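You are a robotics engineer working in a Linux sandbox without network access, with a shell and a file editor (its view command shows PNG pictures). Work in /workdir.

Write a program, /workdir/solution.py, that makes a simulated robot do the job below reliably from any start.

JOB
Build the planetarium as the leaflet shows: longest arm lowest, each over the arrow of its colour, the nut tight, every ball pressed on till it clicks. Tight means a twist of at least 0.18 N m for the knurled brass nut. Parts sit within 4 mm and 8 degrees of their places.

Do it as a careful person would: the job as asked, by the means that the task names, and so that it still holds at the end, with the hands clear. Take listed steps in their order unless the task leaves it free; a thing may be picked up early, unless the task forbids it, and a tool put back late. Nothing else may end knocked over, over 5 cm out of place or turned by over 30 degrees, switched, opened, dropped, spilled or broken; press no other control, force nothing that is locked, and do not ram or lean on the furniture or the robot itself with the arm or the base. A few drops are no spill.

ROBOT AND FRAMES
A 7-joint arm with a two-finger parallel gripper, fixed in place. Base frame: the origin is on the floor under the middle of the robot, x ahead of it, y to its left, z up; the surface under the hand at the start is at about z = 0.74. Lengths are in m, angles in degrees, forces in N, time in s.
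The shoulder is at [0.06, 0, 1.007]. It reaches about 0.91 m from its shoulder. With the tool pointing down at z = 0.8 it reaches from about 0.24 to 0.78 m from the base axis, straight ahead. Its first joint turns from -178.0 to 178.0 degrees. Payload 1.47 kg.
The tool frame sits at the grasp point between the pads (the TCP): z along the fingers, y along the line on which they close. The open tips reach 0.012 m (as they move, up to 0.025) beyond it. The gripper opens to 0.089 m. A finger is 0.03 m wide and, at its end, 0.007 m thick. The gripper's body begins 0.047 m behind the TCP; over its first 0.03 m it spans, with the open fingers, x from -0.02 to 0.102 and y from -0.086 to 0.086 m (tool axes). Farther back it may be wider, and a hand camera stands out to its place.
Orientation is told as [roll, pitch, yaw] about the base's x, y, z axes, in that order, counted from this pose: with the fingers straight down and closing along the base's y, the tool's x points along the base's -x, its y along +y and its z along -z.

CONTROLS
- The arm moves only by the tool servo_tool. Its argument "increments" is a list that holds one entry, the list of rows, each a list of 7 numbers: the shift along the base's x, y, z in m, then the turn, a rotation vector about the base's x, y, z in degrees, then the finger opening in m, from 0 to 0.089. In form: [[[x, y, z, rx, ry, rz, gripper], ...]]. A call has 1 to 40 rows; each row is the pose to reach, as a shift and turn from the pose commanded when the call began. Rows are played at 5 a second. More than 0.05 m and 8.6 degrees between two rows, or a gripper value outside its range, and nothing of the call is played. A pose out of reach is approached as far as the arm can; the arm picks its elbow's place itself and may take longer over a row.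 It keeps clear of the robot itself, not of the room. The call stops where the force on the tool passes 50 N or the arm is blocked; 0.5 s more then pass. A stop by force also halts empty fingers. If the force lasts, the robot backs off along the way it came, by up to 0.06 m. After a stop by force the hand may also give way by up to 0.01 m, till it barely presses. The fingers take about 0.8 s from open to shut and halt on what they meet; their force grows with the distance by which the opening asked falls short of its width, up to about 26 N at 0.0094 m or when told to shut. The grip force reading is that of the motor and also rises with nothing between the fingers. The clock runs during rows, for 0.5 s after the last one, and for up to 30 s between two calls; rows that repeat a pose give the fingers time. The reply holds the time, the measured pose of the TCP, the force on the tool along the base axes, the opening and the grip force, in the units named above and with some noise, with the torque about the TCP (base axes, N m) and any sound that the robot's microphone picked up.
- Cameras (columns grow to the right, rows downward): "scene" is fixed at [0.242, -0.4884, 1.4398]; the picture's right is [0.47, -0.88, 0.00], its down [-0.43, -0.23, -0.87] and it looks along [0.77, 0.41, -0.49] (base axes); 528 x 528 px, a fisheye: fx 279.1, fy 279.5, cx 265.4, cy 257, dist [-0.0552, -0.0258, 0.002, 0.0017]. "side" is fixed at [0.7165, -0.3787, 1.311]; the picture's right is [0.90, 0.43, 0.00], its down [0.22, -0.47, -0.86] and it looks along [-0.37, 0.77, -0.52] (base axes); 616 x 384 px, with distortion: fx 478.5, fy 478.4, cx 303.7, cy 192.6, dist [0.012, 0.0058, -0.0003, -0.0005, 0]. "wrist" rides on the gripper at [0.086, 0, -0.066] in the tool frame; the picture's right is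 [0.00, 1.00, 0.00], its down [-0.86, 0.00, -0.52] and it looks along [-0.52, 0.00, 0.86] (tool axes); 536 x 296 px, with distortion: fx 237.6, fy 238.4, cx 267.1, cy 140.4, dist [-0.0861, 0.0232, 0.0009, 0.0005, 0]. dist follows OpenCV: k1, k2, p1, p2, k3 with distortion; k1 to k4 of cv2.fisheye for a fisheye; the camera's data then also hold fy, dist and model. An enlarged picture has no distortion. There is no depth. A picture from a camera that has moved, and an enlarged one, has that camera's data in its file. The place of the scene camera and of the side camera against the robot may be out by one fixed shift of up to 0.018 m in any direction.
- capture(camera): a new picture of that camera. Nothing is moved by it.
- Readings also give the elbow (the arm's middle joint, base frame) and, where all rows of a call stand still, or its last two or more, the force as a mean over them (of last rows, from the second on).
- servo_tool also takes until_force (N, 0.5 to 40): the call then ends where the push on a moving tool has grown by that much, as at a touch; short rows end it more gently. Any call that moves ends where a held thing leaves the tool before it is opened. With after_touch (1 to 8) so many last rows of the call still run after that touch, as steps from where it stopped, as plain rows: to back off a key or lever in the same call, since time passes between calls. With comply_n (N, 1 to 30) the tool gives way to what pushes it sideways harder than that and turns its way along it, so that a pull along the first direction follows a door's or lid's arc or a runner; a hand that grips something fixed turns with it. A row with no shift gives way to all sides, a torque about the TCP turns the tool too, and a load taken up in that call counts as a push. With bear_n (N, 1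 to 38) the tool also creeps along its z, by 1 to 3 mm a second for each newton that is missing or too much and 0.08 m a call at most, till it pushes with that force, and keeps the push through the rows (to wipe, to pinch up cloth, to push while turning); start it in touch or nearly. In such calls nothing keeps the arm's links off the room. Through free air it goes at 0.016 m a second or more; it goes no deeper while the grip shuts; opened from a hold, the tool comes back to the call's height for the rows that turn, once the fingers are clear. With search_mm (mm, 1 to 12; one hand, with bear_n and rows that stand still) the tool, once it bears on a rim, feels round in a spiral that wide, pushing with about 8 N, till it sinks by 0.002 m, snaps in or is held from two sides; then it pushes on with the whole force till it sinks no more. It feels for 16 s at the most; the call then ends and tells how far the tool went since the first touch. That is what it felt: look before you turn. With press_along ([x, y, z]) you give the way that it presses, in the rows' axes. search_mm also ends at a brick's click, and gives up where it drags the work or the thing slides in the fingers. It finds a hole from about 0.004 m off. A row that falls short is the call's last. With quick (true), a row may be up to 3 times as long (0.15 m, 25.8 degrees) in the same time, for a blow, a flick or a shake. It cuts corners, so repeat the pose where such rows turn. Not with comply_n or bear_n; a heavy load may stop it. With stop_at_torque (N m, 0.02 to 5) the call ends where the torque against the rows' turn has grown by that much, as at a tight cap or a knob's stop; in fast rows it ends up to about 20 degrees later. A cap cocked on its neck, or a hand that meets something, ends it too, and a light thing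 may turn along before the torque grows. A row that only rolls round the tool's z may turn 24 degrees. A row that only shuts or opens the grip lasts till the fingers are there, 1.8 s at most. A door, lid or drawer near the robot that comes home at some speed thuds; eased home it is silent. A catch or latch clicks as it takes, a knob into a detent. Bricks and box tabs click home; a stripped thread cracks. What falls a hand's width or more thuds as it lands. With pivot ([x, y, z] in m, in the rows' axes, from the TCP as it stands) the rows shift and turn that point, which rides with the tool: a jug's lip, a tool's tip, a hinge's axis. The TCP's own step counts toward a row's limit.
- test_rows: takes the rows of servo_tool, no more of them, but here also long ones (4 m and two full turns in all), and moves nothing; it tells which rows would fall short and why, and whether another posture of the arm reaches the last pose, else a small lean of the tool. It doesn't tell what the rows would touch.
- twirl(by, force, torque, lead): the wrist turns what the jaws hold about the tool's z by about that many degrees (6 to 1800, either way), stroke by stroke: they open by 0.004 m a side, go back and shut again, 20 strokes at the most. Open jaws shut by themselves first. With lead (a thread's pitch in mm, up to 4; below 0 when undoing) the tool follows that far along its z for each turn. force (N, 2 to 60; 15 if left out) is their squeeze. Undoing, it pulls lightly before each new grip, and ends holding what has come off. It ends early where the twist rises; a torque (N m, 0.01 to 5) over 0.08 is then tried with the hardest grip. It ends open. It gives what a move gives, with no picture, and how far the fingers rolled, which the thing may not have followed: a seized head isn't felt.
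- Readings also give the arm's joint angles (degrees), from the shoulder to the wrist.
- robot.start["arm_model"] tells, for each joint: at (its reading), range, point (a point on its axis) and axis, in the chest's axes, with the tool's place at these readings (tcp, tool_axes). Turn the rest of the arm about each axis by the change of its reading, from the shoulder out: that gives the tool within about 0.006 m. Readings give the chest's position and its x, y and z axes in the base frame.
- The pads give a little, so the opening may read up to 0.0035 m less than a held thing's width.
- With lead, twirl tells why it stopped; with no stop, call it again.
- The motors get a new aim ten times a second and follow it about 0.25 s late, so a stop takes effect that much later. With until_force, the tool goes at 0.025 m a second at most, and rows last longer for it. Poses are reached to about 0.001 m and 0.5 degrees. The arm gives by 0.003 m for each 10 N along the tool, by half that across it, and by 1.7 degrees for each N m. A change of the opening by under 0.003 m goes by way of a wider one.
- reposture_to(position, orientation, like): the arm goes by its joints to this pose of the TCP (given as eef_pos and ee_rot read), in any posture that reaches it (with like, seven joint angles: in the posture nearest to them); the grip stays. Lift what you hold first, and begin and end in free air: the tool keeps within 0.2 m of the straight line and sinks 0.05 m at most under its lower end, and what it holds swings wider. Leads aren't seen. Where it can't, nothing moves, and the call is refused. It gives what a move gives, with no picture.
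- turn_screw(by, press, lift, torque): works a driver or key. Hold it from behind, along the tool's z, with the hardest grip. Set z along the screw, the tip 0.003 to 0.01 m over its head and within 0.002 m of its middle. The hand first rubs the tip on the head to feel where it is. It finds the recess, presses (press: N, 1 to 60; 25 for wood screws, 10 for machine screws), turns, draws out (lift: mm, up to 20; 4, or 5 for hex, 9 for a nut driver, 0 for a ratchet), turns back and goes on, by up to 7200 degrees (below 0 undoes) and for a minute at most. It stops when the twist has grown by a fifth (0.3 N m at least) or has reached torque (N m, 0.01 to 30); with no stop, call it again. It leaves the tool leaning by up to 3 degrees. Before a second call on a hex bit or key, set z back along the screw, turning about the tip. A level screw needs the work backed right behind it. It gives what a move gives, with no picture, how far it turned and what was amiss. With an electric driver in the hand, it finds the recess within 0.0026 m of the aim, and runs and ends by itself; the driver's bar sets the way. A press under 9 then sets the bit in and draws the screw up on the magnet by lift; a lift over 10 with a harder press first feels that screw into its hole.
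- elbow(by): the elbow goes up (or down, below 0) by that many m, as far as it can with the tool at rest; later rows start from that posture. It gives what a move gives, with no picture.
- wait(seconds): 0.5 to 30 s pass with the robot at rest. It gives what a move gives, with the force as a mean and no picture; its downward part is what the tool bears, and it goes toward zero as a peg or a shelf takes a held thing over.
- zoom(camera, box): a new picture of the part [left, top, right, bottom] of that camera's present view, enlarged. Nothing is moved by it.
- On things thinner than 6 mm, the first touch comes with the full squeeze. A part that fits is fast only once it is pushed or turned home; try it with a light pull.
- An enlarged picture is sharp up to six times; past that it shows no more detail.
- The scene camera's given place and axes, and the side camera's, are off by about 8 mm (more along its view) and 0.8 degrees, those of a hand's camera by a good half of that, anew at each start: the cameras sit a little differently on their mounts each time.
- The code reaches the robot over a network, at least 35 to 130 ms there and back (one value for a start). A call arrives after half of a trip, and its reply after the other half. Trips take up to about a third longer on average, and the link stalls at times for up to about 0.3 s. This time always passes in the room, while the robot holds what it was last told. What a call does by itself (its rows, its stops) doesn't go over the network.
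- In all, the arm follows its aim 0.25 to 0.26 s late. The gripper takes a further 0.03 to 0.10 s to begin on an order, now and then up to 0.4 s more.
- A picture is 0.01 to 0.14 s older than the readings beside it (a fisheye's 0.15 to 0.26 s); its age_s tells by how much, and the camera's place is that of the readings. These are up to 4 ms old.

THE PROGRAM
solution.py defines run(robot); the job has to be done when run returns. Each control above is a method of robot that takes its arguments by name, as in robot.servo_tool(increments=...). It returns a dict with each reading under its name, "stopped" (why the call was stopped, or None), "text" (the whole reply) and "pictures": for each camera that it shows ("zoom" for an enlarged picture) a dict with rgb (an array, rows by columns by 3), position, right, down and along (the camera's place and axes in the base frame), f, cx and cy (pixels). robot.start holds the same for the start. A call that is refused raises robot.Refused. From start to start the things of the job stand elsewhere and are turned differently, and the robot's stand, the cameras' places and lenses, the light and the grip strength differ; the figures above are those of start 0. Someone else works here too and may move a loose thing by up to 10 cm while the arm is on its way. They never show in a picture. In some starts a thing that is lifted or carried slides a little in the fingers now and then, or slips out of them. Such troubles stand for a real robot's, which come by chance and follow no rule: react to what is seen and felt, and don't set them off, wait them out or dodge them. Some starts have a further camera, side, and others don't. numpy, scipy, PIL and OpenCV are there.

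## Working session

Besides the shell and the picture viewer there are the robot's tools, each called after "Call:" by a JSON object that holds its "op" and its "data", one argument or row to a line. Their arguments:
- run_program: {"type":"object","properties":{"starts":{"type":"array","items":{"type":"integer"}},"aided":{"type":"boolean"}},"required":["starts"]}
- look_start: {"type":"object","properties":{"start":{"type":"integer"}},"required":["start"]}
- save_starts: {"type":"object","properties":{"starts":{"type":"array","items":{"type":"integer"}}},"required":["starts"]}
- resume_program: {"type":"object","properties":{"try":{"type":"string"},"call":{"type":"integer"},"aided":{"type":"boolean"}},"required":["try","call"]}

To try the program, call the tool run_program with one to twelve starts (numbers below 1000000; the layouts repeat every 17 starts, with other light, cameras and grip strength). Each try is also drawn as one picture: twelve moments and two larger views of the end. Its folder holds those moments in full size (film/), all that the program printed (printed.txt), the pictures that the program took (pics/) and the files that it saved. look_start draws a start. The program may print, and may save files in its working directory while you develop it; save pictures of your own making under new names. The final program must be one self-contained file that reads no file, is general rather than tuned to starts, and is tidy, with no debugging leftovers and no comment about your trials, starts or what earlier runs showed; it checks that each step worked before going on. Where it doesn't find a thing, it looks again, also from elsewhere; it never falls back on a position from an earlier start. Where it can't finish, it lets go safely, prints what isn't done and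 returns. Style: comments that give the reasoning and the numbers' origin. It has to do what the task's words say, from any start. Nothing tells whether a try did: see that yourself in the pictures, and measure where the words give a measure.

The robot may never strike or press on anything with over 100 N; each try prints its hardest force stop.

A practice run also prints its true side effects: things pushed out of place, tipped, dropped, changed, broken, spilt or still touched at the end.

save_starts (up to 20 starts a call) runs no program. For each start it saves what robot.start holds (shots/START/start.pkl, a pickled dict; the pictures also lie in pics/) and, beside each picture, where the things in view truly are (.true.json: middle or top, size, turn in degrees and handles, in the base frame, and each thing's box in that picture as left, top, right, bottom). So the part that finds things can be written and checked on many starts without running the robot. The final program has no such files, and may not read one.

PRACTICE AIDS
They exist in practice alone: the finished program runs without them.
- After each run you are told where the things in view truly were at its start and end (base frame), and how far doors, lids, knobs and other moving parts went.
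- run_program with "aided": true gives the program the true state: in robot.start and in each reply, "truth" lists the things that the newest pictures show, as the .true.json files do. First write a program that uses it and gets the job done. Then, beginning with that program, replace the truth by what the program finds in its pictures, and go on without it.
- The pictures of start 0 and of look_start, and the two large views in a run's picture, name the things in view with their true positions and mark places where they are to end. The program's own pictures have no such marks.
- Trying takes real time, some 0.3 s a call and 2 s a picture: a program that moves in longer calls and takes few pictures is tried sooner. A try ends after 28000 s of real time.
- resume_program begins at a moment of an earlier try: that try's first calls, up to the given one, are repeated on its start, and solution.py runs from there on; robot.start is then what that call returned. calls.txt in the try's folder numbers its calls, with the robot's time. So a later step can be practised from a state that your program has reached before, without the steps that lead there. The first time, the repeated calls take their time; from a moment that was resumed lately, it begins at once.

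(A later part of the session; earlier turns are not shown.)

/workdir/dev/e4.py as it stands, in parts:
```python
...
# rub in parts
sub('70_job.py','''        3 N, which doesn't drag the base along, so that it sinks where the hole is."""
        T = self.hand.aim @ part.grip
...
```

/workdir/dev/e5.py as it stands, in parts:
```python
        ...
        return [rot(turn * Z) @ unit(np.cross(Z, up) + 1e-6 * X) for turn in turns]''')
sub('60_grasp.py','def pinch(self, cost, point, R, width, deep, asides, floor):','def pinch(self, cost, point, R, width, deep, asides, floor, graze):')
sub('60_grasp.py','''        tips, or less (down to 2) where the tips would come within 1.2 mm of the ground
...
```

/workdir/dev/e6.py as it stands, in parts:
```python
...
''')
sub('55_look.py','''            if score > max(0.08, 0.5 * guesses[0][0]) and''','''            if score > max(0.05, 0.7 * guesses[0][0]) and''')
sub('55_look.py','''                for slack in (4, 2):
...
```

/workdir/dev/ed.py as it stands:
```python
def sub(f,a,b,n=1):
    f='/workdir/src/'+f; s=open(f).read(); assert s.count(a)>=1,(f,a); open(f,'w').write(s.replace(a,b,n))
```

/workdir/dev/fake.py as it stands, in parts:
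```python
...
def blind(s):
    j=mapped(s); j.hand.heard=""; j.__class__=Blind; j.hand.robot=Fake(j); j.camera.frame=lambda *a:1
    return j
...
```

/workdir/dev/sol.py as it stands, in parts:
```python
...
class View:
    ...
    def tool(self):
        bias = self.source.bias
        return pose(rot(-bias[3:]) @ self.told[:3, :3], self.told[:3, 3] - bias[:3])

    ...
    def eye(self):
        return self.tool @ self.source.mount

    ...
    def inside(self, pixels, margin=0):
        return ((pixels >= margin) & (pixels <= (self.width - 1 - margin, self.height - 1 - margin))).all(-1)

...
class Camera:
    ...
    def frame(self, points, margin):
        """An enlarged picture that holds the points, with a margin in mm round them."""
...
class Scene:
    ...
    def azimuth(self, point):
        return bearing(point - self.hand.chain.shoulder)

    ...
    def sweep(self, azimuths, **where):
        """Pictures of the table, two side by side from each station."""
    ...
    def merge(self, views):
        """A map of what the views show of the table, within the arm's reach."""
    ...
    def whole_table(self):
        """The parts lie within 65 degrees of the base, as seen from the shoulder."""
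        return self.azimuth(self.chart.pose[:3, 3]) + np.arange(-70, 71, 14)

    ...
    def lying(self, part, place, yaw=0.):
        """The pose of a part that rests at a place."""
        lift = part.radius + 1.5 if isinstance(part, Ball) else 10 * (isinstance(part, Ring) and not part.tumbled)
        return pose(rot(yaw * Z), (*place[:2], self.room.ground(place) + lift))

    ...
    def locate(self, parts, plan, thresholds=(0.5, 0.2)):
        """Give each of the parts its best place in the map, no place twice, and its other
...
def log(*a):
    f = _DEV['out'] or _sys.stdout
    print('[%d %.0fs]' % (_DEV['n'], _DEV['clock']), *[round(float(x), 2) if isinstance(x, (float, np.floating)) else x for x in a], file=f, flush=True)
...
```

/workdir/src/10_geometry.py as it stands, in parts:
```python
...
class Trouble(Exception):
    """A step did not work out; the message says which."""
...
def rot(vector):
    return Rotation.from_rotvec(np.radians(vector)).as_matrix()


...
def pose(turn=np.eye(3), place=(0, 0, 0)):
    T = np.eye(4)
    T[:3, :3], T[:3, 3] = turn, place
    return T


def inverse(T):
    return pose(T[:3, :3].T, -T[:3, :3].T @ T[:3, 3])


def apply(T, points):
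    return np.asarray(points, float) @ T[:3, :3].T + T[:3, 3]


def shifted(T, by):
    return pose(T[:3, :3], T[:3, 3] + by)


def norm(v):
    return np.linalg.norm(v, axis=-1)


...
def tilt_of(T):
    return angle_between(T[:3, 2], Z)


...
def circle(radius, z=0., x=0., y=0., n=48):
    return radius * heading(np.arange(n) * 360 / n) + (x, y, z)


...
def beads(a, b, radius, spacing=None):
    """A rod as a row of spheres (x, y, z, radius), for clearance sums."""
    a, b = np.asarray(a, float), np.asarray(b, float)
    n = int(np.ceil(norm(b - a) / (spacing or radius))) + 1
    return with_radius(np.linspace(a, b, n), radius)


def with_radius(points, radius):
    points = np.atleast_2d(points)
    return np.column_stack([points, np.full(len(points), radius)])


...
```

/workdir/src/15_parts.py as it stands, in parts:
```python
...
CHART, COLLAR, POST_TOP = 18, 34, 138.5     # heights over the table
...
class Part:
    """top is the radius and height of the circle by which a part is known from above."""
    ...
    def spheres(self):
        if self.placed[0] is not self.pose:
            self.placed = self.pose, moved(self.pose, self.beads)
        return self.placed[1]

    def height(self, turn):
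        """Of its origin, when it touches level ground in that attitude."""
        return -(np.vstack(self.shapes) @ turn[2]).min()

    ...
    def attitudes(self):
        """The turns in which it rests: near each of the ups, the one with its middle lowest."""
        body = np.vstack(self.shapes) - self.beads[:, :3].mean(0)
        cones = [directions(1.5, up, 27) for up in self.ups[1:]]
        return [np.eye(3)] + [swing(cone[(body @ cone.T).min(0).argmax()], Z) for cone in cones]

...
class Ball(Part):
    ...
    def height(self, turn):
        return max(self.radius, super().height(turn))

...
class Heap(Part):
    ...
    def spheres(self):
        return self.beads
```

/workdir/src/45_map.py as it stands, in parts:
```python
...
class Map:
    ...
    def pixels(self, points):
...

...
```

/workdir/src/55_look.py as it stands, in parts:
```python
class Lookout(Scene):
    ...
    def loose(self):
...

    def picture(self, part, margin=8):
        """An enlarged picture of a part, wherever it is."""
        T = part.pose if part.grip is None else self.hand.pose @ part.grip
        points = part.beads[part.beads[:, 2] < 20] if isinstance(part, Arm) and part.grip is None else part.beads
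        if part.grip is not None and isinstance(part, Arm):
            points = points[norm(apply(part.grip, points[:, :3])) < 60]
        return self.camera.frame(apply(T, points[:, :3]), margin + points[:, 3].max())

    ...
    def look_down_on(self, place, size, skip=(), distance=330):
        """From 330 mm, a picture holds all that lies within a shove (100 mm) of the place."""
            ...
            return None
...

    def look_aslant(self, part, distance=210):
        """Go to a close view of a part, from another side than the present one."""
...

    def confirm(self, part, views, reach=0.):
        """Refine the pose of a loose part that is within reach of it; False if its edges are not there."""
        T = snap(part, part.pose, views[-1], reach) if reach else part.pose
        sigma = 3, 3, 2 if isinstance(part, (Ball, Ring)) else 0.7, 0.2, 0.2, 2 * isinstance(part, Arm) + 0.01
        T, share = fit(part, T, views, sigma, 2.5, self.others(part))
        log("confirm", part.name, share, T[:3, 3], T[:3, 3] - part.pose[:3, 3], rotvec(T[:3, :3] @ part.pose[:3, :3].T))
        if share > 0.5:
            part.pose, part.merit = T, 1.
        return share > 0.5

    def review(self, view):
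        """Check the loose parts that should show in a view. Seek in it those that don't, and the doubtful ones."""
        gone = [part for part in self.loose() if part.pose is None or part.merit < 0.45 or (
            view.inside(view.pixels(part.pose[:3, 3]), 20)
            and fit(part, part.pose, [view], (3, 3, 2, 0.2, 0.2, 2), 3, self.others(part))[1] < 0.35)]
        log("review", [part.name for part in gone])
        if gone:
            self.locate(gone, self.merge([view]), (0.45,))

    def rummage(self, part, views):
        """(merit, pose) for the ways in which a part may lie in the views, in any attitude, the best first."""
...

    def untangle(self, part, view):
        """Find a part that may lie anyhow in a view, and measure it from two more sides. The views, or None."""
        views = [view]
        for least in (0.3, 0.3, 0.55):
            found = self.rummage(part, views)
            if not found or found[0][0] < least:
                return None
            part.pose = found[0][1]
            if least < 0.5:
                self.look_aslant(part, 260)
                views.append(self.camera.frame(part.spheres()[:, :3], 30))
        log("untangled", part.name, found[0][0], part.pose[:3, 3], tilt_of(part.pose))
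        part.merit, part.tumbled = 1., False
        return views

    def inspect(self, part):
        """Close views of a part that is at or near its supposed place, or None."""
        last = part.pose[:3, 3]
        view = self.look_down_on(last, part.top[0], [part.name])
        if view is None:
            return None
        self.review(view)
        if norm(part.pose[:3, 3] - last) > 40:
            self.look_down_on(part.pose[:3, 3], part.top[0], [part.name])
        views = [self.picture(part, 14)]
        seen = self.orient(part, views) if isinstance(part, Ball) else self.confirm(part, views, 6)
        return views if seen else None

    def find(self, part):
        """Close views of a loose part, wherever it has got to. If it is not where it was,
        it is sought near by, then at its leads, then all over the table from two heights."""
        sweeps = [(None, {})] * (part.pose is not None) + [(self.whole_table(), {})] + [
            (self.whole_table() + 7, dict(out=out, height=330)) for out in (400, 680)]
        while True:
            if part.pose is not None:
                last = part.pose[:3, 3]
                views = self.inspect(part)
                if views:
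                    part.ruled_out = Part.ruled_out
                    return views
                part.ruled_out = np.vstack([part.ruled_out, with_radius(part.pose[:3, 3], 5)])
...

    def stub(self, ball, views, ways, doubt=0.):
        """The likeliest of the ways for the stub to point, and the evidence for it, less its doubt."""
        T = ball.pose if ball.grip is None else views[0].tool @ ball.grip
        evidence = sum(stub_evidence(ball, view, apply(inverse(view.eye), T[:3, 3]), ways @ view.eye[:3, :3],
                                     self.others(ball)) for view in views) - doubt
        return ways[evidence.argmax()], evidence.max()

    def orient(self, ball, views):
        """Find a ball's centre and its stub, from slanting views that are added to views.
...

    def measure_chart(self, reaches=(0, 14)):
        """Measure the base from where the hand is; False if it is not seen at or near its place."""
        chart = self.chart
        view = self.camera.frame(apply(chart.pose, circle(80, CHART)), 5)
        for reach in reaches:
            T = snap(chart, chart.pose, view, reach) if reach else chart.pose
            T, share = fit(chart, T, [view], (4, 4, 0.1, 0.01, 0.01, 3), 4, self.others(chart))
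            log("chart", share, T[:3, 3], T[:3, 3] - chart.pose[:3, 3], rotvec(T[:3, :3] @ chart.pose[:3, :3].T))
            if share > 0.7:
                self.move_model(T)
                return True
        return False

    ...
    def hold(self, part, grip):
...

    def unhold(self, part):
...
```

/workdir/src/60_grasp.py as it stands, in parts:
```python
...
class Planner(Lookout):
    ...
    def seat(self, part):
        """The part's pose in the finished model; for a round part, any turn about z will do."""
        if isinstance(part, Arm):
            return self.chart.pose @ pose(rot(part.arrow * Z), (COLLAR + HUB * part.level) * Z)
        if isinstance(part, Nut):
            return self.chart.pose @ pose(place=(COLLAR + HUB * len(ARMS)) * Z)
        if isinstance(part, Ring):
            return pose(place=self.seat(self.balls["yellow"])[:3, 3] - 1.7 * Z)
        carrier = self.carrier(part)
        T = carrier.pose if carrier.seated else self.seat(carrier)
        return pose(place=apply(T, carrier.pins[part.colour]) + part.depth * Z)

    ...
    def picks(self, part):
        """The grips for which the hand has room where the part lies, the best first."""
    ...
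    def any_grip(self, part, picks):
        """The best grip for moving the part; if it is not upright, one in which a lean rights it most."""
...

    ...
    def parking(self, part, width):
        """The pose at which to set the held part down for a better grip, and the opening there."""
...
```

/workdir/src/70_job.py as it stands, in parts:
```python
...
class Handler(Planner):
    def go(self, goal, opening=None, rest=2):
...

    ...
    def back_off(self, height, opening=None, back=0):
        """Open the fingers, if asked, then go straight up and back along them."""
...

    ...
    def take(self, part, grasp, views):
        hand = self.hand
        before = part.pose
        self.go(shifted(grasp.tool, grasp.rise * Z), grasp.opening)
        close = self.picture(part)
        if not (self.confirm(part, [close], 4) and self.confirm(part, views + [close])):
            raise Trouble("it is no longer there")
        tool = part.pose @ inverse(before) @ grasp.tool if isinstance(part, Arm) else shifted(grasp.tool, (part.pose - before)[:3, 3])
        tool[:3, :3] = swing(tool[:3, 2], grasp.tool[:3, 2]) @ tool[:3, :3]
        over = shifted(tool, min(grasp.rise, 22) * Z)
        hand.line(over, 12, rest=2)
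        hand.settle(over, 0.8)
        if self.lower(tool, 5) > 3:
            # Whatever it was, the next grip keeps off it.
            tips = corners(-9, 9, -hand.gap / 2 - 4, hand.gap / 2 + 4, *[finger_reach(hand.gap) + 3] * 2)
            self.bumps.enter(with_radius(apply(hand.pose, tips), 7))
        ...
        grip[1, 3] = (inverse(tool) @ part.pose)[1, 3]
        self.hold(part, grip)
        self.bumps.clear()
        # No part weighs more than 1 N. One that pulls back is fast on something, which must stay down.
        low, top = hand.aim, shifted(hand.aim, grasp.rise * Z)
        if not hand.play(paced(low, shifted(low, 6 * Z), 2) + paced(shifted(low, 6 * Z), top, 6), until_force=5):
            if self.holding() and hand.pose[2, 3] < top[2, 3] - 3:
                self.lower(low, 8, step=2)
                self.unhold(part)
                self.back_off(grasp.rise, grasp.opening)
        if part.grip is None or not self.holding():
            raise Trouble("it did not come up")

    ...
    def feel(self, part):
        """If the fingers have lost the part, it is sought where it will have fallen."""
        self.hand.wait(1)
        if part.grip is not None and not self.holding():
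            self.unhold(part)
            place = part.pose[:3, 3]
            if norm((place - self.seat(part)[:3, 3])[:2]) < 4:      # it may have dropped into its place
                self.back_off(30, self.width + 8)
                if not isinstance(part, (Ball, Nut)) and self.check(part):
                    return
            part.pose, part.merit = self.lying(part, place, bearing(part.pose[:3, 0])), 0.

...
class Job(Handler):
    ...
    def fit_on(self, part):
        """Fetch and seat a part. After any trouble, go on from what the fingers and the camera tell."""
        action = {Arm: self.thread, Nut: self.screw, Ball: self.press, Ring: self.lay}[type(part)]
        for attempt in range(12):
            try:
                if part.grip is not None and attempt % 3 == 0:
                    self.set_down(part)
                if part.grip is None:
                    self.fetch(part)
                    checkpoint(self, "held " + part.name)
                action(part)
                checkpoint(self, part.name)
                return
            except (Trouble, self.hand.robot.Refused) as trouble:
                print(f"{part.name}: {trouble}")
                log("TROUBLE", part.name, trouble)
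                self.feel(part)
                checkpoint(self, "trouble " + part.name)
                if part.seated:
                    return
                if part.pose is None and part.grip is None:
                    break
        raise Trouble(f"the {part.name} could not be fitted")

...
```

View /workdir/v/a.png

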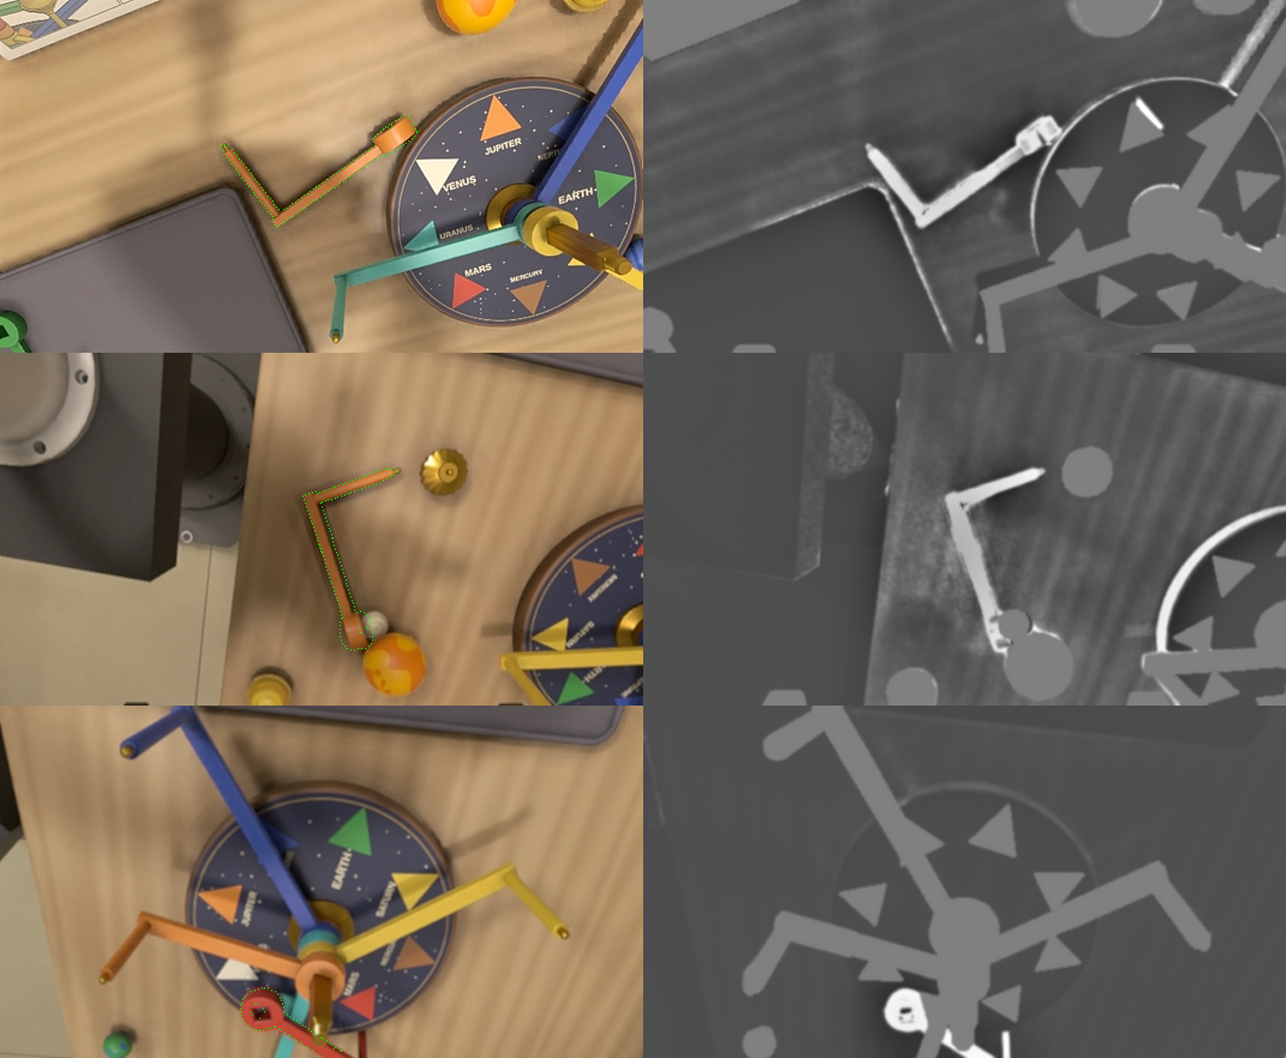

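```bash
cd /workdir/dev; cat > e7.py <<'EOF'
from ed import sub
s=open('/workdir/src/55_look.py').read()
a=s.index('    def untangle('); b=s.index('    def stub(self')
s=s[:a]+'''    def untangle(self, part, view):
        """Find a part that may lie anyhow in a view, and measure it from two more sides. The views, or None."""
        views = [view]
        while True:
            merit, T = (self.rummage(part, views) + [(0, None)])[0]
            log("untangle", part.name, len(views), merit)
            if merit < 0.2 + 0.07 * len(views):
                return None
            # A ball's stub is sought later, and a nut that is nearly upright is quite so.
            level = isinstance(part, Ball) or isinstance(part, Nut) and tilt_of(T) < 10
            part.pose = pose(place=T[:3, 3]) if level else T
            if len(views) == 3:
                part.merit = 1.
                return views
            self.look_aslant(part, 260)
            views.append(self.camera.frame(part.spheres()[:, :3], 25 + part.top[0] / 2))

    def inspect(self, part):
        """Close views of a part that is at or near its supposed place, or None."""
        last, ball = part.spheres()[:, :3].mean(0), isinstance(part, Ball)
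        view = self.look_down_on(last, part.top[0], [part.name])
        if view is None:
            return None
        self.review(view)
        if ball or not part.tumbled:
            if norm(part.spheres()[:, :3].mean(0) - last) > 40:
                self.look_down_on(part.spheres()[:, :3].mean(0), part.top[0], [part.name])
            views = [self.picture(part, 14)]
            if self.orient(part, views) if ball else self.confirm(part, views, 6, 0.65):
                return views
        views = self.untangle(part, view)
        return views if views and (not ball or self.orient(part, views)) else None

    def seek(self, part, views, least):
        """Give a lost part its likeliest place in the views of a sweep, and leads."""
        self.locate([part], self.merge(views), (least,))
        if part.pose is None or part.merit < 0.6:
            for merit, T in self.rummage(part, views)[:1]:
                if merit > least + 0.1:
                    part.leads = [part.pose] * (part.pose is not None) + list(part.leads)
                    part.pose, part.merit, part.tumbled = T, 0., True

    def find(self, part):
        """Close views of a loose part, wherever it has got to. If it is not where it was,
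        it is sought near by, then at its leads, then all over the table from two heights."""
        sweeps = [(None, {})] * (part.pose is not None) + [(self.whole_table(), {})] + [
            (self.whole_table() + 7, dict(out=out, height=330)) for out in (400, 680)]
        while True:
            if part.pose is not None:
                last = part.pose[:3, 3]
                views = self.inspect(part)
                if views:
                    part.ruled_out, part.tumbled = Part.ruled_out, False
                    return views
                part.ruled_out = np.vstack([part.ruled_out, with_radius(part.pose[:3, 3], 5)])
                part.pose = None
            if part.leads and len(sweeps) < 4:
                part.pose, part.merit = part.leads.pop(0), 0.
            elif sweeps:
                azimuths, where = sweeps.pop(0)
                views = self.sweep(self.azimuth(last) + np.array([-14, 0, 14]) if azimuths is None else azimuths, **where)
                if views:
                    self.seek(part, views, 0.4 if azimuths is None else 0.2)
            else:
                part.ruled_out = Part.ruled_out
                raise Trouble("it was not found")

'''+s[b:]
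open('/workdir/src/55_look.py','w').write(s)
sub('55_look.py','def confirm(self, part, views, reach=0.):','def confirm(self, part, views, reach=0., least=0.5):')
sub('55_look.py','''        if share > 0.5:
            part.pose, part.merit = T, 1.
        return share > 0.5''','''        if share > least:
            part.pose, part.merit = T, 1.
        return share > least''')
sub('55_look.py','''        gone = [part for part in self.loose() if''','''        if view.inside(view.pixels(self.chart.pose[:3, 3])):
            self.measure_chart(view)
        gone = [part for part in self.loose() if''')
sub('55_look.py','''    def measure_chart(self, reaches=(0, 14)):''','''    def measure_chart(self, view=None):''')
sub('55_look.py','''        view = self.camera.frame(apply(chart.pose, circle(80, CHART)), 5)
        for reach in reaches:''','''        view = view or self.camera.frame(apply(chart.pose, circle(80, CHART)), 5)
        for reach in (0, 14):''')
sub('55_look.py','''        points = part.beads[part.beads[:, 2] < 20] if isinstance(part, Arm) and part.grip is None else part.beads
''','''        standing = isinstance(part, Arm) and part.grip is None and tilt_of(T) < 20
        points = part.beads[part.beads[:, 2] < 20] if standing else part.beads
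''')
sub('70_job.py','''            part.pose, part.merit = self.lying(''','''            part.tumbled = True
            part.pose, part.merit = self.lying(''')
sub('70_job.py','''        before = part.pose
        self.go(shifted(grasp.tool, grasp.rise * Z), grasp.opening)
''','''        before = part.pose
        self.go(shifted(grasp.tool, grasp.rise * Z), grasp.opening)
        part.tumbled = True         # should this fail, it is measured anew from all sides
''')
sub('70_job.py','''        self.unhold(part)
        self.back_off(42, opening)
''','''        self.unhold(part)
        part.tumbled = tilt_of(T) > 1
        self.back_off(42, opening)
''')
sub('70_job.py','''                if part.pose is None and part.grip is None:
                    break
''','''                searches += part.pose is None and part.grip is None
                if searches == 2:
                    break
''')
sub('70_job.py','''        for attempt in range(12):''','''        searches = 0
        for attempt in range(12):''')
sub('60_grasp.py','''        if isinstance(part, Arm):
            return POST_TOP''','''        if isinstance(part, Arm):
            return POST_TOP''')
sub('70_job.py','''tool = part.pose @ inverse(before) @ grasp.tool if isinstance(part, Arm) else''','''tool = part.pose @ inverse(before) @ grasp.tool if isinstance(part, Arm) else''')
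EOF
python3 e7.py; cd ..; python3 build.py offline; cd dev; grep -h "confirm .* arm" ../runs/022*/out.txt | awk '{print $6}' | sort -n | head -12 | tr '\n' ' '; cat > t_up.py <<'EOF'
from fake import *
j=blind(int(sys.argv[1]))
def lg(*a):
    if a[0] in('plan','TROUBLE') or str(a[0]).startswith('no '): print('    ',*[round(x,1) if isinstance(x,float) else x for x in a],flush=True)
sol.log=lg
free=np.array([(norm(j.room.spheres()[:,:2]-s[:2])).min() for s in j.spots]); out=norm((j.spots-j.hand.chain.shoulder)[:,:2])
spot=j.spots[(free-abs(out-500)/3).argmax()]; print(spot)
rng=np.random.default_rng(0)
for name in sys.argv[2:]:
    part=j.room.things[name.replace('_',' ')]; keep0=part.pose
    for R in part.attitudes()[1:] or [np.eye(3)]:
        R=rot(rng.uniform(0,360)*Z)@R; part.pose=pose(R,spot+part.height(R)*Z-R@(part.length/2*X)*(1,1,0)); print(name,'tilt %.0f'%tilt_of(part.pose),R[2],flush=True)
        for k in range(3):
            t=time.time(); picks=j.picks(part); g=j.any_grip(part,picks)
            if g is None: print('   no grip',len(picks)); break
            G=inverse(g.tool)@part.pose; j.hold(part,G); j.width=g.width
            T,op=j.parking(part,g.width); part.grip=None; j.room.load=None
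            print('   width',g.width,'cost %.1f lean %.0f'%(g.cost,np.degrees(np.arcsin(g.tool[2,0]))),'->',None if T is None else ('tilt %.0f'%tilt_of(T),T[2,:3]),'%.0fs'%(time.time()-t),flush=True)
            if T is None or tilt_of(T)<1: break
            part.pose=T
    part.pose=keep0
EOF
(timeout 550 python3 t_up.py 49 blue_arm orange_arm green_arm nut > /tmp/f1.txt 2>&1 & timeout 550 python3 t_up.py 49 brown_arm white_arm red_arm ring >/tmp/f2.txt 2>&1; wait; cat /tmp/f1.txt /tmp/f2.txt | cut -c1-150)
```

```text
0.0 0.18 0.62 0.66 0.67 0.73 0.74 0.75 0.76 0.78 0.8 0.82 [0 0s] wood [43.68 22.64 46.8 ]
[0 0s] peg tray 0.9
[0 0s] [ 477.47 -234.86  740.27] 0.18 0.73
[0 0s] plain tray 0.89
[0 0s] [477.89 354.61 740.27] -0.29 0.69
[0 0s] leaflet 0.81
[0 0s] [740.4  114.35 740.27] -92.06 [-0.    0.   -2.06] 0.8
[0 0s]    cand blue arm [392.26 126.91 740.29] 0.91 0.85 0.91
[0 0s]    cand teal arm [456.68 247.03 746.17] 0.93 0.64 0.83
[0 0s]    cand yellow arm [681.04 192.76 740.15] 0.68 0.64 0.84
[0 0s]    cand yellow arm [670.46 299.98 740.22] 0.4 0.23 0.74
[0 0s]    cand orange arm [589.29 183.04 740.48] 0.94 0.69 0.77
[0 0s]    cand red arm [663.35 481.22 739.9 ] 0.99 0.8 0.95
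[0 0s]    cand green arm [578.73 439.42 746.24] 0.93 0.76 0.91
[0 0s]    cand white arm [347.88 448.04 746.85] 0.92 0.53 0.84
[0 0s]    cand brown arm [589.2  182.91 740.65] 0.89 0.51 0.89
[0 0s]    cand brown arm [396.26 575.95 740.17] 0.89 0.46 0.82
[0 0s]    cand nut [ 652.08 -320.69  740.8 ] 0.99 0.74 1
[0 0s]    cand nut [658.75 -35.63 740.32] 0.59 0.7 1
[0 0s]    cand nut [680.23 192.37 740.09] 0.56 0.6 1
[0 0s]    cand sun [674.5   34.04 765.49] 0.91 0.69 1
[0 0s]    cand red planet [ 349.54 -156.99  756.63] 0.84 0.94 1
[0 0s]    cand red planet [728.45 433.59 750.88] 0.32 0.65 1
[0 0s]    cand red planet [722.02 439.47 751.01] 0.29 0.61 1
[0 0s]    cand red planet [688.43 455.13 750.76] 0.31 0.57 1
[0 0s]    cand green planet [ 316.99 -375.29  753.1 ] 0.45 0.86 1
[0 0s]    cand green planet [ 517.6  -404.58  752.62] 0.71 0.77 1
[0 0s]    cand green planet [576.49 436.79 758.73] 0.37 0.59 1
[0 0s]    cand green planet [576.24 437.25 758.68] 0.35 0.48 1
[0 0s]    cand white planet [ 462.58 -401.78  752.24] 0.96 0.54 1
[0 0s]    cand white planet [558.46 -96.94 752.07] 0.37 0.48 1
[0 0s]    cand white planet [257.28 607.19 752.34] 0.48 0.42 1
[0 0s]    cand brown planet [381.87 -71.1  749.72] 0.74 0.8 1
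[0 0s]    cand brown planet [416.16 601.41 749.76] 0.48 0.52 1
[0 0s]    cand brown planet [ 558.66 -104.92  749.72] 0.37 0.46 1
[0 0s]    cand brown planet [591.32 185.33 749.72] 0.33 0.43 1
[0 0s]    cand moon [ 376.27 -693.57  748.28] 0.48 0.58 1
[0 0s]    cand moon [ 427.18 -131.69  754.31] 0.73 0.53 1
[0 0s]    cand moon [348.55 448.38 754.32] 0.41 0.5 1
[0 0s]    cand moon [518.19 427.38 754.35] 0.38 0.47 1
[0 0s]    cand blue planet [466.   -44.4  753.87] 0.73 0.9 1
[0 0s]    cand blue planet [393.43 128.46 754.65] 0.67 0.66 1
[0 0s]    cand teal planet [ 318.74 -374.76  754.51] 1.0 0.9 1
[0 0s]    cand yellow planet [657.32 -35.93 757.79] 0.8 0.81 1
[0 0s]    cand yellow planet [ 648.15 -317.45  757.59] 0.39 0.44 1
[0 0s]    cand yellow planet [675.33 191.47 757.62] 0.44 0.37 1
[0 0s]    cand orange planet [563.39 -99.04 760.76] 0.67 0.56 1
[0 0s]    cand orange planet [398.23 573.18 760.76] 0.4 0.3 1
[0 0s]    cand orange planet [ 643.84 -316.26  760.8 ] 0.31 0.28 1
[0 0s]    cand orange planet [ 642.56 -316.99  760.85] 0.26 0.27 1
[0 0s]    cand ring [ 508.9  -304.75  756.97] 1.0 0.72 1
[0 0s] found blue arm [392.26 126.91 740.29] -116.59 0.85
[0 0s] found teal arm [456.68 247.03 746.17] 136.66 0.78
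[0 0s] found yellow arm [681.04 192.76 740.15] 97.2 0.57
[0 0s] found orange arm [589.29 183.04 740.48] -170.22 0.81
[0 0s] found red arm [663.35 481.22 739.9 ] -33.93 0.91
[0 0s] found green arm [578.73 439.42 746.24] 177.22 0.83
[0 0s] found white arm [347.88 448.04 746.85] -59.37 0.72
[0 0s] found brown arm [396.26 575.95 740.17] 55.66 0.65
[0 0s] found ring [ 508.9  -304.75  756.97] -0.0 0.88
[0 0s] found sun [674.5   34.04 765.49] -0.0 0.79
[0 0s] found teal planet [ 318.74 -374.76  754.51] 0.0 0.96
[0 0s] found nut [ 652.08 -320.69  740.8 ] -0.0 0.87
[0 0s] found yellow planet [657.32 -35.93 757.79] -0.0 0.73
[0 0s] found red planet [ 349.54 -156.99  756.63] -0.0 0.82
[0 0s] found white planet [ 462.58 -401.78  752.24] -0.0 0.75
[0 0s] found blue planet [466.   -44.4  753.87] -0.0 0.7
[0 0s] found orange planet [563.39 -99.04 760.76] 0.0 0.53
[0 0s] found green planet [ 517.6  -404.58  752.62] 0.0 0.64
[0 0s] found brown planet [381.87 -71.1  749.72] -0.0 0.68
[0 0s] found moon [ 427.18 -131.69  754.31] -0.0 0.57
[0 0s] lead white planet 0.34 [257.28 607.19 752.34]
[0 0s] lead moon 0.38 [ 376.27 -693.57  748.28]
[0 0s] lead moon 0.28 [518.19 427.38 754.35]
[ 359.77 -526.74  740.27]
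blue_arm tilt 91 [-0.06  1.   -0.02]
   width 12 cost 1.1 lean 0 -> ('tilt 90', array([-0.4 ,  0.92, -0.  ])) 11s
   width 28 cost 2.5 lean -13 -> ('tilt 25', array([-0.32,  0.27,  0.91])) 50s
   width 28 cost 1.1 lean 14 -> ('tilt 0', array([-0.,  0.,  1.])) 54s
blue_arm tilt 91 [-0.05 -1.   -0.01]
   width 7 cost 5.0 lean 15 -> ('tilt 56', array([-0.  , -0.83,  0.56])) 8s
   width 7 cost 2.3 lean 15 -> ('tilt 11', array([ 0.  , -0.19,  0.98])) 31s
   width 28 cost 1.7 lean -0 -> ('tilt 0', array([ 0., -0.,  1.])) 60s
blue_arm tilt 153 [ 0.45  0.05 -0.89]
   width 10 cost 1.9 lean -48 -> ('tilt 55', array([0.82, 0.  , 0.57])) 29s
   width 28 cost 1.1 lean 48 -> None 20s
orange_arm tilt 91 [-0.09  1.   -0.02]
   width 12 cost 1.1 lean 0 -> ('tilt 90', array([-0.71,  0.7 ,  0.  ])) 9s
   width 28 cost 1.2 lean -15 -> ('tilt 25', array([-0.32,  0.27,  0.91])) 11s
   width 28 cost 1.1 lean 14 -> ('tilt 0', array([-0., -0.,  1.])) 9s
orange_arm tilt 92 [-0.08 -1.   -0.03]
   width 12 cost 1.1 lean 0 -> ('tilt 90', array([-0.7 , -0.71, -0.  ])) 94s
   width 28 cost 1.8 lean 48 -> ('tilt 22', array([-0.29, -0.24,  0.93])) 18s
   width 28 cost 1.2 lean 15 -> ('tilt 0', array([-0., -0.,  1.])) 7s
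orange_arm tilt 153 [ 0.45  0.05 -0.89]
   width 10 cost 1.9 lean -48 -> ('tilt 55', array([0.82, 0.  , 0.57])) 75s
   width 10 cost 1.8 lean -48 -> ('tilt 0', array([-0.,  0.,  1.])) 4s
green_arm tilt 94 [-0.12  0.99 -0.06]
   width 7 cost 3.2 lean 48 -> ('tilt 16', array([-0.  ,  0.27,  0.96])) 19s
   width 7 cost 2.3 lean 15 -> ('tilt 0', array([0., 0., 1.])) 4s
green_arm tilt 94 [ 0.27 -0.96 -0.08]
   width 7 cost 3.8 lean 46 -> ('tilt 17', array([ 0.  , -0.29,  0.96])) 10s
[0 0s] wood [43.68 22.64 46.8 ]
[0 0s] peg tray 0.9
[0 0s] [ 477.47 -234.86  740.27] 0.18 0.73
[0 0s] plain tray 0.89
[0 0s] [477.89 354.61 740.27] -0.29 0.69
[0 0s] leaflet 0.81
[0 0s] [740.4  114.35 740.27] -92.06 [-0.    0.   -2.06] 0.8
[0 0s]    cand blue arm [392.26 126.91 740.29] 0.91 0.85 0.91
[0 0s]    cand teal arm [456.68 247.03 746.17] 0.93 0.64 0.83
[0 0s]    cand yellow arm [681.04 192.76 740.15] 0.68 0.64 0.84
[0 0s]    cand yellow arm [670.46 299.98 740.22] 0.4 0.23 0.74
[0 0s]    cand orange arm [589.29 183.04 740.48] 0.94 0.69 0.77
[0 0s]    cand red arm [663.35 481.22 739.9 ] 0.99 0.8 0.95
[0 0s]    cand green arm [578.73 439.42 746.24] 0.93 0.76 0.91
[0 0s]    cand white arm [347.88 448.04 746.85] 0.92 0.53 0.84
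[0 0s]    cand brown arm [589.2  182.91 740.65] 0.89 0.51 0.89
[0 0s]    cand brown arm [396.26 575.95 740.17] 0.89 0.46 0.82
[0 0s]    cand nut [ 652.08 -320.69  740.8 ] 0.99 0.74 1
[0 0s]    cand nut [658.75 -35.63 740.32] 0.59 0.7 1
[0 0s]    cand nut [680.23 192.37 740.09] 0.56 0.6 1
[0 0s]    cand sun [674.5   34.04 765.49] 0.91 0.69 1
[0 0s]    cand red planet [ 349.54 -156.99  756.63] 0.84 0.94 1
[0 0s]    cand red planet [728.45 433.59 750.88] 0.32 0.65 1
[0 0s]    cand red planet [722.02 439.47 751.01] 0.29 0.61 1
[0 0s]    cand red planet [688.43 455.13 750.76] 0.31 0.57 1
[0 0s]    cand green planet [ 316.99 -375.29  753.1 ] 0.45 0.86 1
[0 0s]    cand green planet [ 517.6  -404.58  752.62] 0.71 0.77 1
[0 0s]    cand green planet [576.49 436.79 758.73] 0.37 0.59 1
[0 0s]    cand green planet [576.24 437.25 758.68] 0.35 0.48 1
[0 0s]    cand white planet [ 462.58 -401.78  752.24] 0.96 0.54 1
[0 0s]    cand white planet [558.46 -96.94 752.07] 0.37 0.48 1
[0 0s]    cand white planet [257.28 607.19 752.34] 0.48 0.42 1
[0 0s]    cand brown planet [381.87 -71.1  749.72] 0.74 0.8 1
[0 0s]    cand brown planet [416.16 601.41 749.76] 0.48 0.52 1
[0 0s]    cand brown planet [ 558.66 -104.92  749.72] 0.37 0.46 1
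[0 0s]    cand brown planet [591.32 185.33 749.72] 0.33 0.43 1
[0 0s]    cand moon [ 376.27 -693.57  748.28] 0.48 0.58 1
[0 0s]    cand moon [ 427.18 -131.69  754.31] 0.73 0.53 1
[0 0s]    cand moon [348.55 448.38 754.32] 0.41 0.5 1
[0 0s]    cand moon [518.19 427.38 754.35] 0.38 0.47 1
[0 0s]    cand blue planet [466.   -44.4  753.87] 0.73 0.9 1
[0 0s]    cand blue planet [393.43 128.46 754.65] 0.67 0.66 1
[0 0s]    cand teal planet [ 318.74 -374.76  754.51] 1.0 0.9 1
[0 0s]    cand yellow planet [657.32 -35.93 757.79] 0.8 0.81 1
[0 0s]    cand yellow planet [ 648.15 -317.45  757.59] 0.39 0.44 1
[0 0s]    cand yellow planet [675.33 191.47 757.62] 0.44 0.37 1
[0 0s]    cand orange planet [563.39 -99.04 760.76] 0.67 0.56 1
[0 0s]    cand orange planet [398.23 573.18 760.76] 0.4 0.3 1
[0 0s]    cand orange planet [ 643.84 -316.26  760.8 ] 0.31 0.28 1
[0 0s]    cand orange planet [ 642.56 -316.99  760.85] 0.26 0.27 1
[0 0s]    cand ring [ 508.9  -304.75  756.97] 1.0 0.72 1
[0 0s] found blue arm [392.26 126.91 740.29] -116.59 0.85
[0 0s] found teal arm [456.68 247.03 746.17] 136.66 0.78
[0 0s] found yellow arm [681.04 192.76 740.15] 97.2 0.57
[0 0s] found orange arm [589.29 183.04 740.48] -170.22 0.81
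[0 0s] found red arm [663.35 481.22 739.9 ] -33.93 0.91
[0 0s] found green arm [578.73 439.42 746.24] 177.22 0.83
[0 0s] found white arm [347.88 448.04 746.85] -59.37 0.72
[0 0s] found brown arm [396.26 575.95 740.17] 55.66 0.65
[0 0s] found ring [ 508.9  -304.75  756.97] -0.0 0.88
[0 0s] found sun [674.5   34.04 765.49] -0.0 0.79
[0 0s] found teal planet [ 318.74 -374.76  754.51] 0.0 0.96
[0 0s] found nut [ 652.08 -320.69  740.8 ] -0.0 0.87
[0 0s] found yellow planet [657.32 -35.93 757.79] -0.0 0.73
[0 0s] found red planet [ 349.54 -156.99  756.63] -0.0 0.82
[0 0s] found white planet [ 462.58 -401.78  752.24] -0.0 0.75
[0 0s] found blue planet [466.   -44.4  753.87] -0.0 0.7
[0 0s] found orange planet [563.39 -99.04 760.76] 0.0 0.53
[0 0s] found green planet [ 517.6  -404.58  752.62] 0.0 0.64
[0 0s] found brown planet [381.87 -71.1  749.72] -0.0 0.68
[0 0s] found moon [ 427.18 -131.69  754.31] -0.0 0.57
[0 0s] lead white planet 0.34 [257.28 607.19 752.34]
[0 0s] lead moon 0.38 [ 376.27 -693.57  748.28]
[0 0s] lead moon 0.28 [518.19 427.38 754.35]
[ 359.77 -526.74  740.27]
brown_arm tilt 89 [-0.19  0.98  0.01]
   width 12 cost 1.0 lean 0 -> ('tilt 90', array([-0.19,  0.98,  0.  ])) 10s
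   width 12 cost 1.0 lean -0 -> ('tilt 90', array([-0.19,  0.98,  0.  ])) 10s
   width 12 cost 1.0 lean 0 -> ('tilt 90', array([-0.19,  0.98,  0.  ])) 11s
brown_arm tilt 92 [-0.2  -0.98 -0.04]
   width 12 cost 1.1 lean -0 -> ('tilt 90', array([-0.2 , -0.98, -0.  ])) 11s
   width 12 cost 1.0 lean 0 -> ('tilt 90', array([-0.2 , -0.98, -0.  ])) 9s
   width 12 cost 1.0 lean 0 -> ('tilt 90', array([-0.2 , -0.98, -0.  ])) 10s
brown_arm tilt 170 [ 0.18  0.02 -0.98]
   width 10 cost 2.2 lean 48 -> ('tilt 72', array([0.95, 0.  , 0.31])) 106s
   width 28 cost 1.1 lean 48 -> None 25s
white_arm tilt 94 [-0.16  0.98 -0.07]
   width 12 cost 1.2 lean 0 -> ('tilt 90', array([-0.16,  0.99, -0.  ])) 9s
   width 12 cost 1.0 lean 0 -> ('tilt 90', array([-0.16,  0.99,  0.  ])) 10s
   width 12 cost 1.0 lean 0 -> ('tilt 90', array([-0.16,  0.99, -0.  ])) 8s
white_arm tilt 93 [-0.15 -0.99 -0.06]
   width 12 cost 1.2 lean -0 -> ('tilt 90', array([-0.15, -0.99, -0.  ])) 9s
   width 12 cost 1.0 lean 0 -> ('tilt 90', array([-0.15, -0.99, -0.  ])) 7s
   width 12 cost 1.0 lean 0 -> ('tilt 90', array([-0.15, -0.99, -0.  ])) 9s
white_arm tilt 155 [ 0.25 -0.34 -0.9 ]
   width 10 cost 2.8 lean 44 -> ('tilt 66', array([0.92, 0.  , 0.4 ])) 39s
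   width 10 cost 1.8 lean -48 -> None 22s
red_arm tilt 92 [-0.1   0.99 -0.04]
   width 12 cost 1.1 lean 0 -> ('tilt 90', array([-0.1,  1. ,  0. ])) 9s
   width 12 cost 1.0 lean 0 -> ('tilt 90', array([-0.1,  1. ,  0. ])) 10s
   width 12 cost 1.0 lean 0 -> ('tilt 90', array([-0.1,  1. ,  0. ])) 12s
red_arm tilt 91 [-0.1  -0.99 -0.02]
   width 12 cost 1.0 lean 0 -> ('tilt 90', array([-0.1 , -0.99, -0.  ])) 8s
   width 12 cost 1.0 lean 0 -> ('tilt 90', array([-0.1 , -0.99, -0.  ])) 9s
   width 12 cost 1.0 lean -0 -> ('tilt 90', array([-0.1 , -0.99, -0.  ])) 8s
red_arm tilt 153 [ 0.41  0.2  -0.89]
   width 10 cost 2.6 lean 47 -> ('tilt 58', array([0.84, 0.  , 0.54])) 44s
   width 28 cost 1.1 lean 48 -> None 14s
ring tilt 0 [0. 0. 1.]
   width 56 cost 1.8 lean 0 -> ('tilt 0', array([0., 0., 1.])) 1s
```

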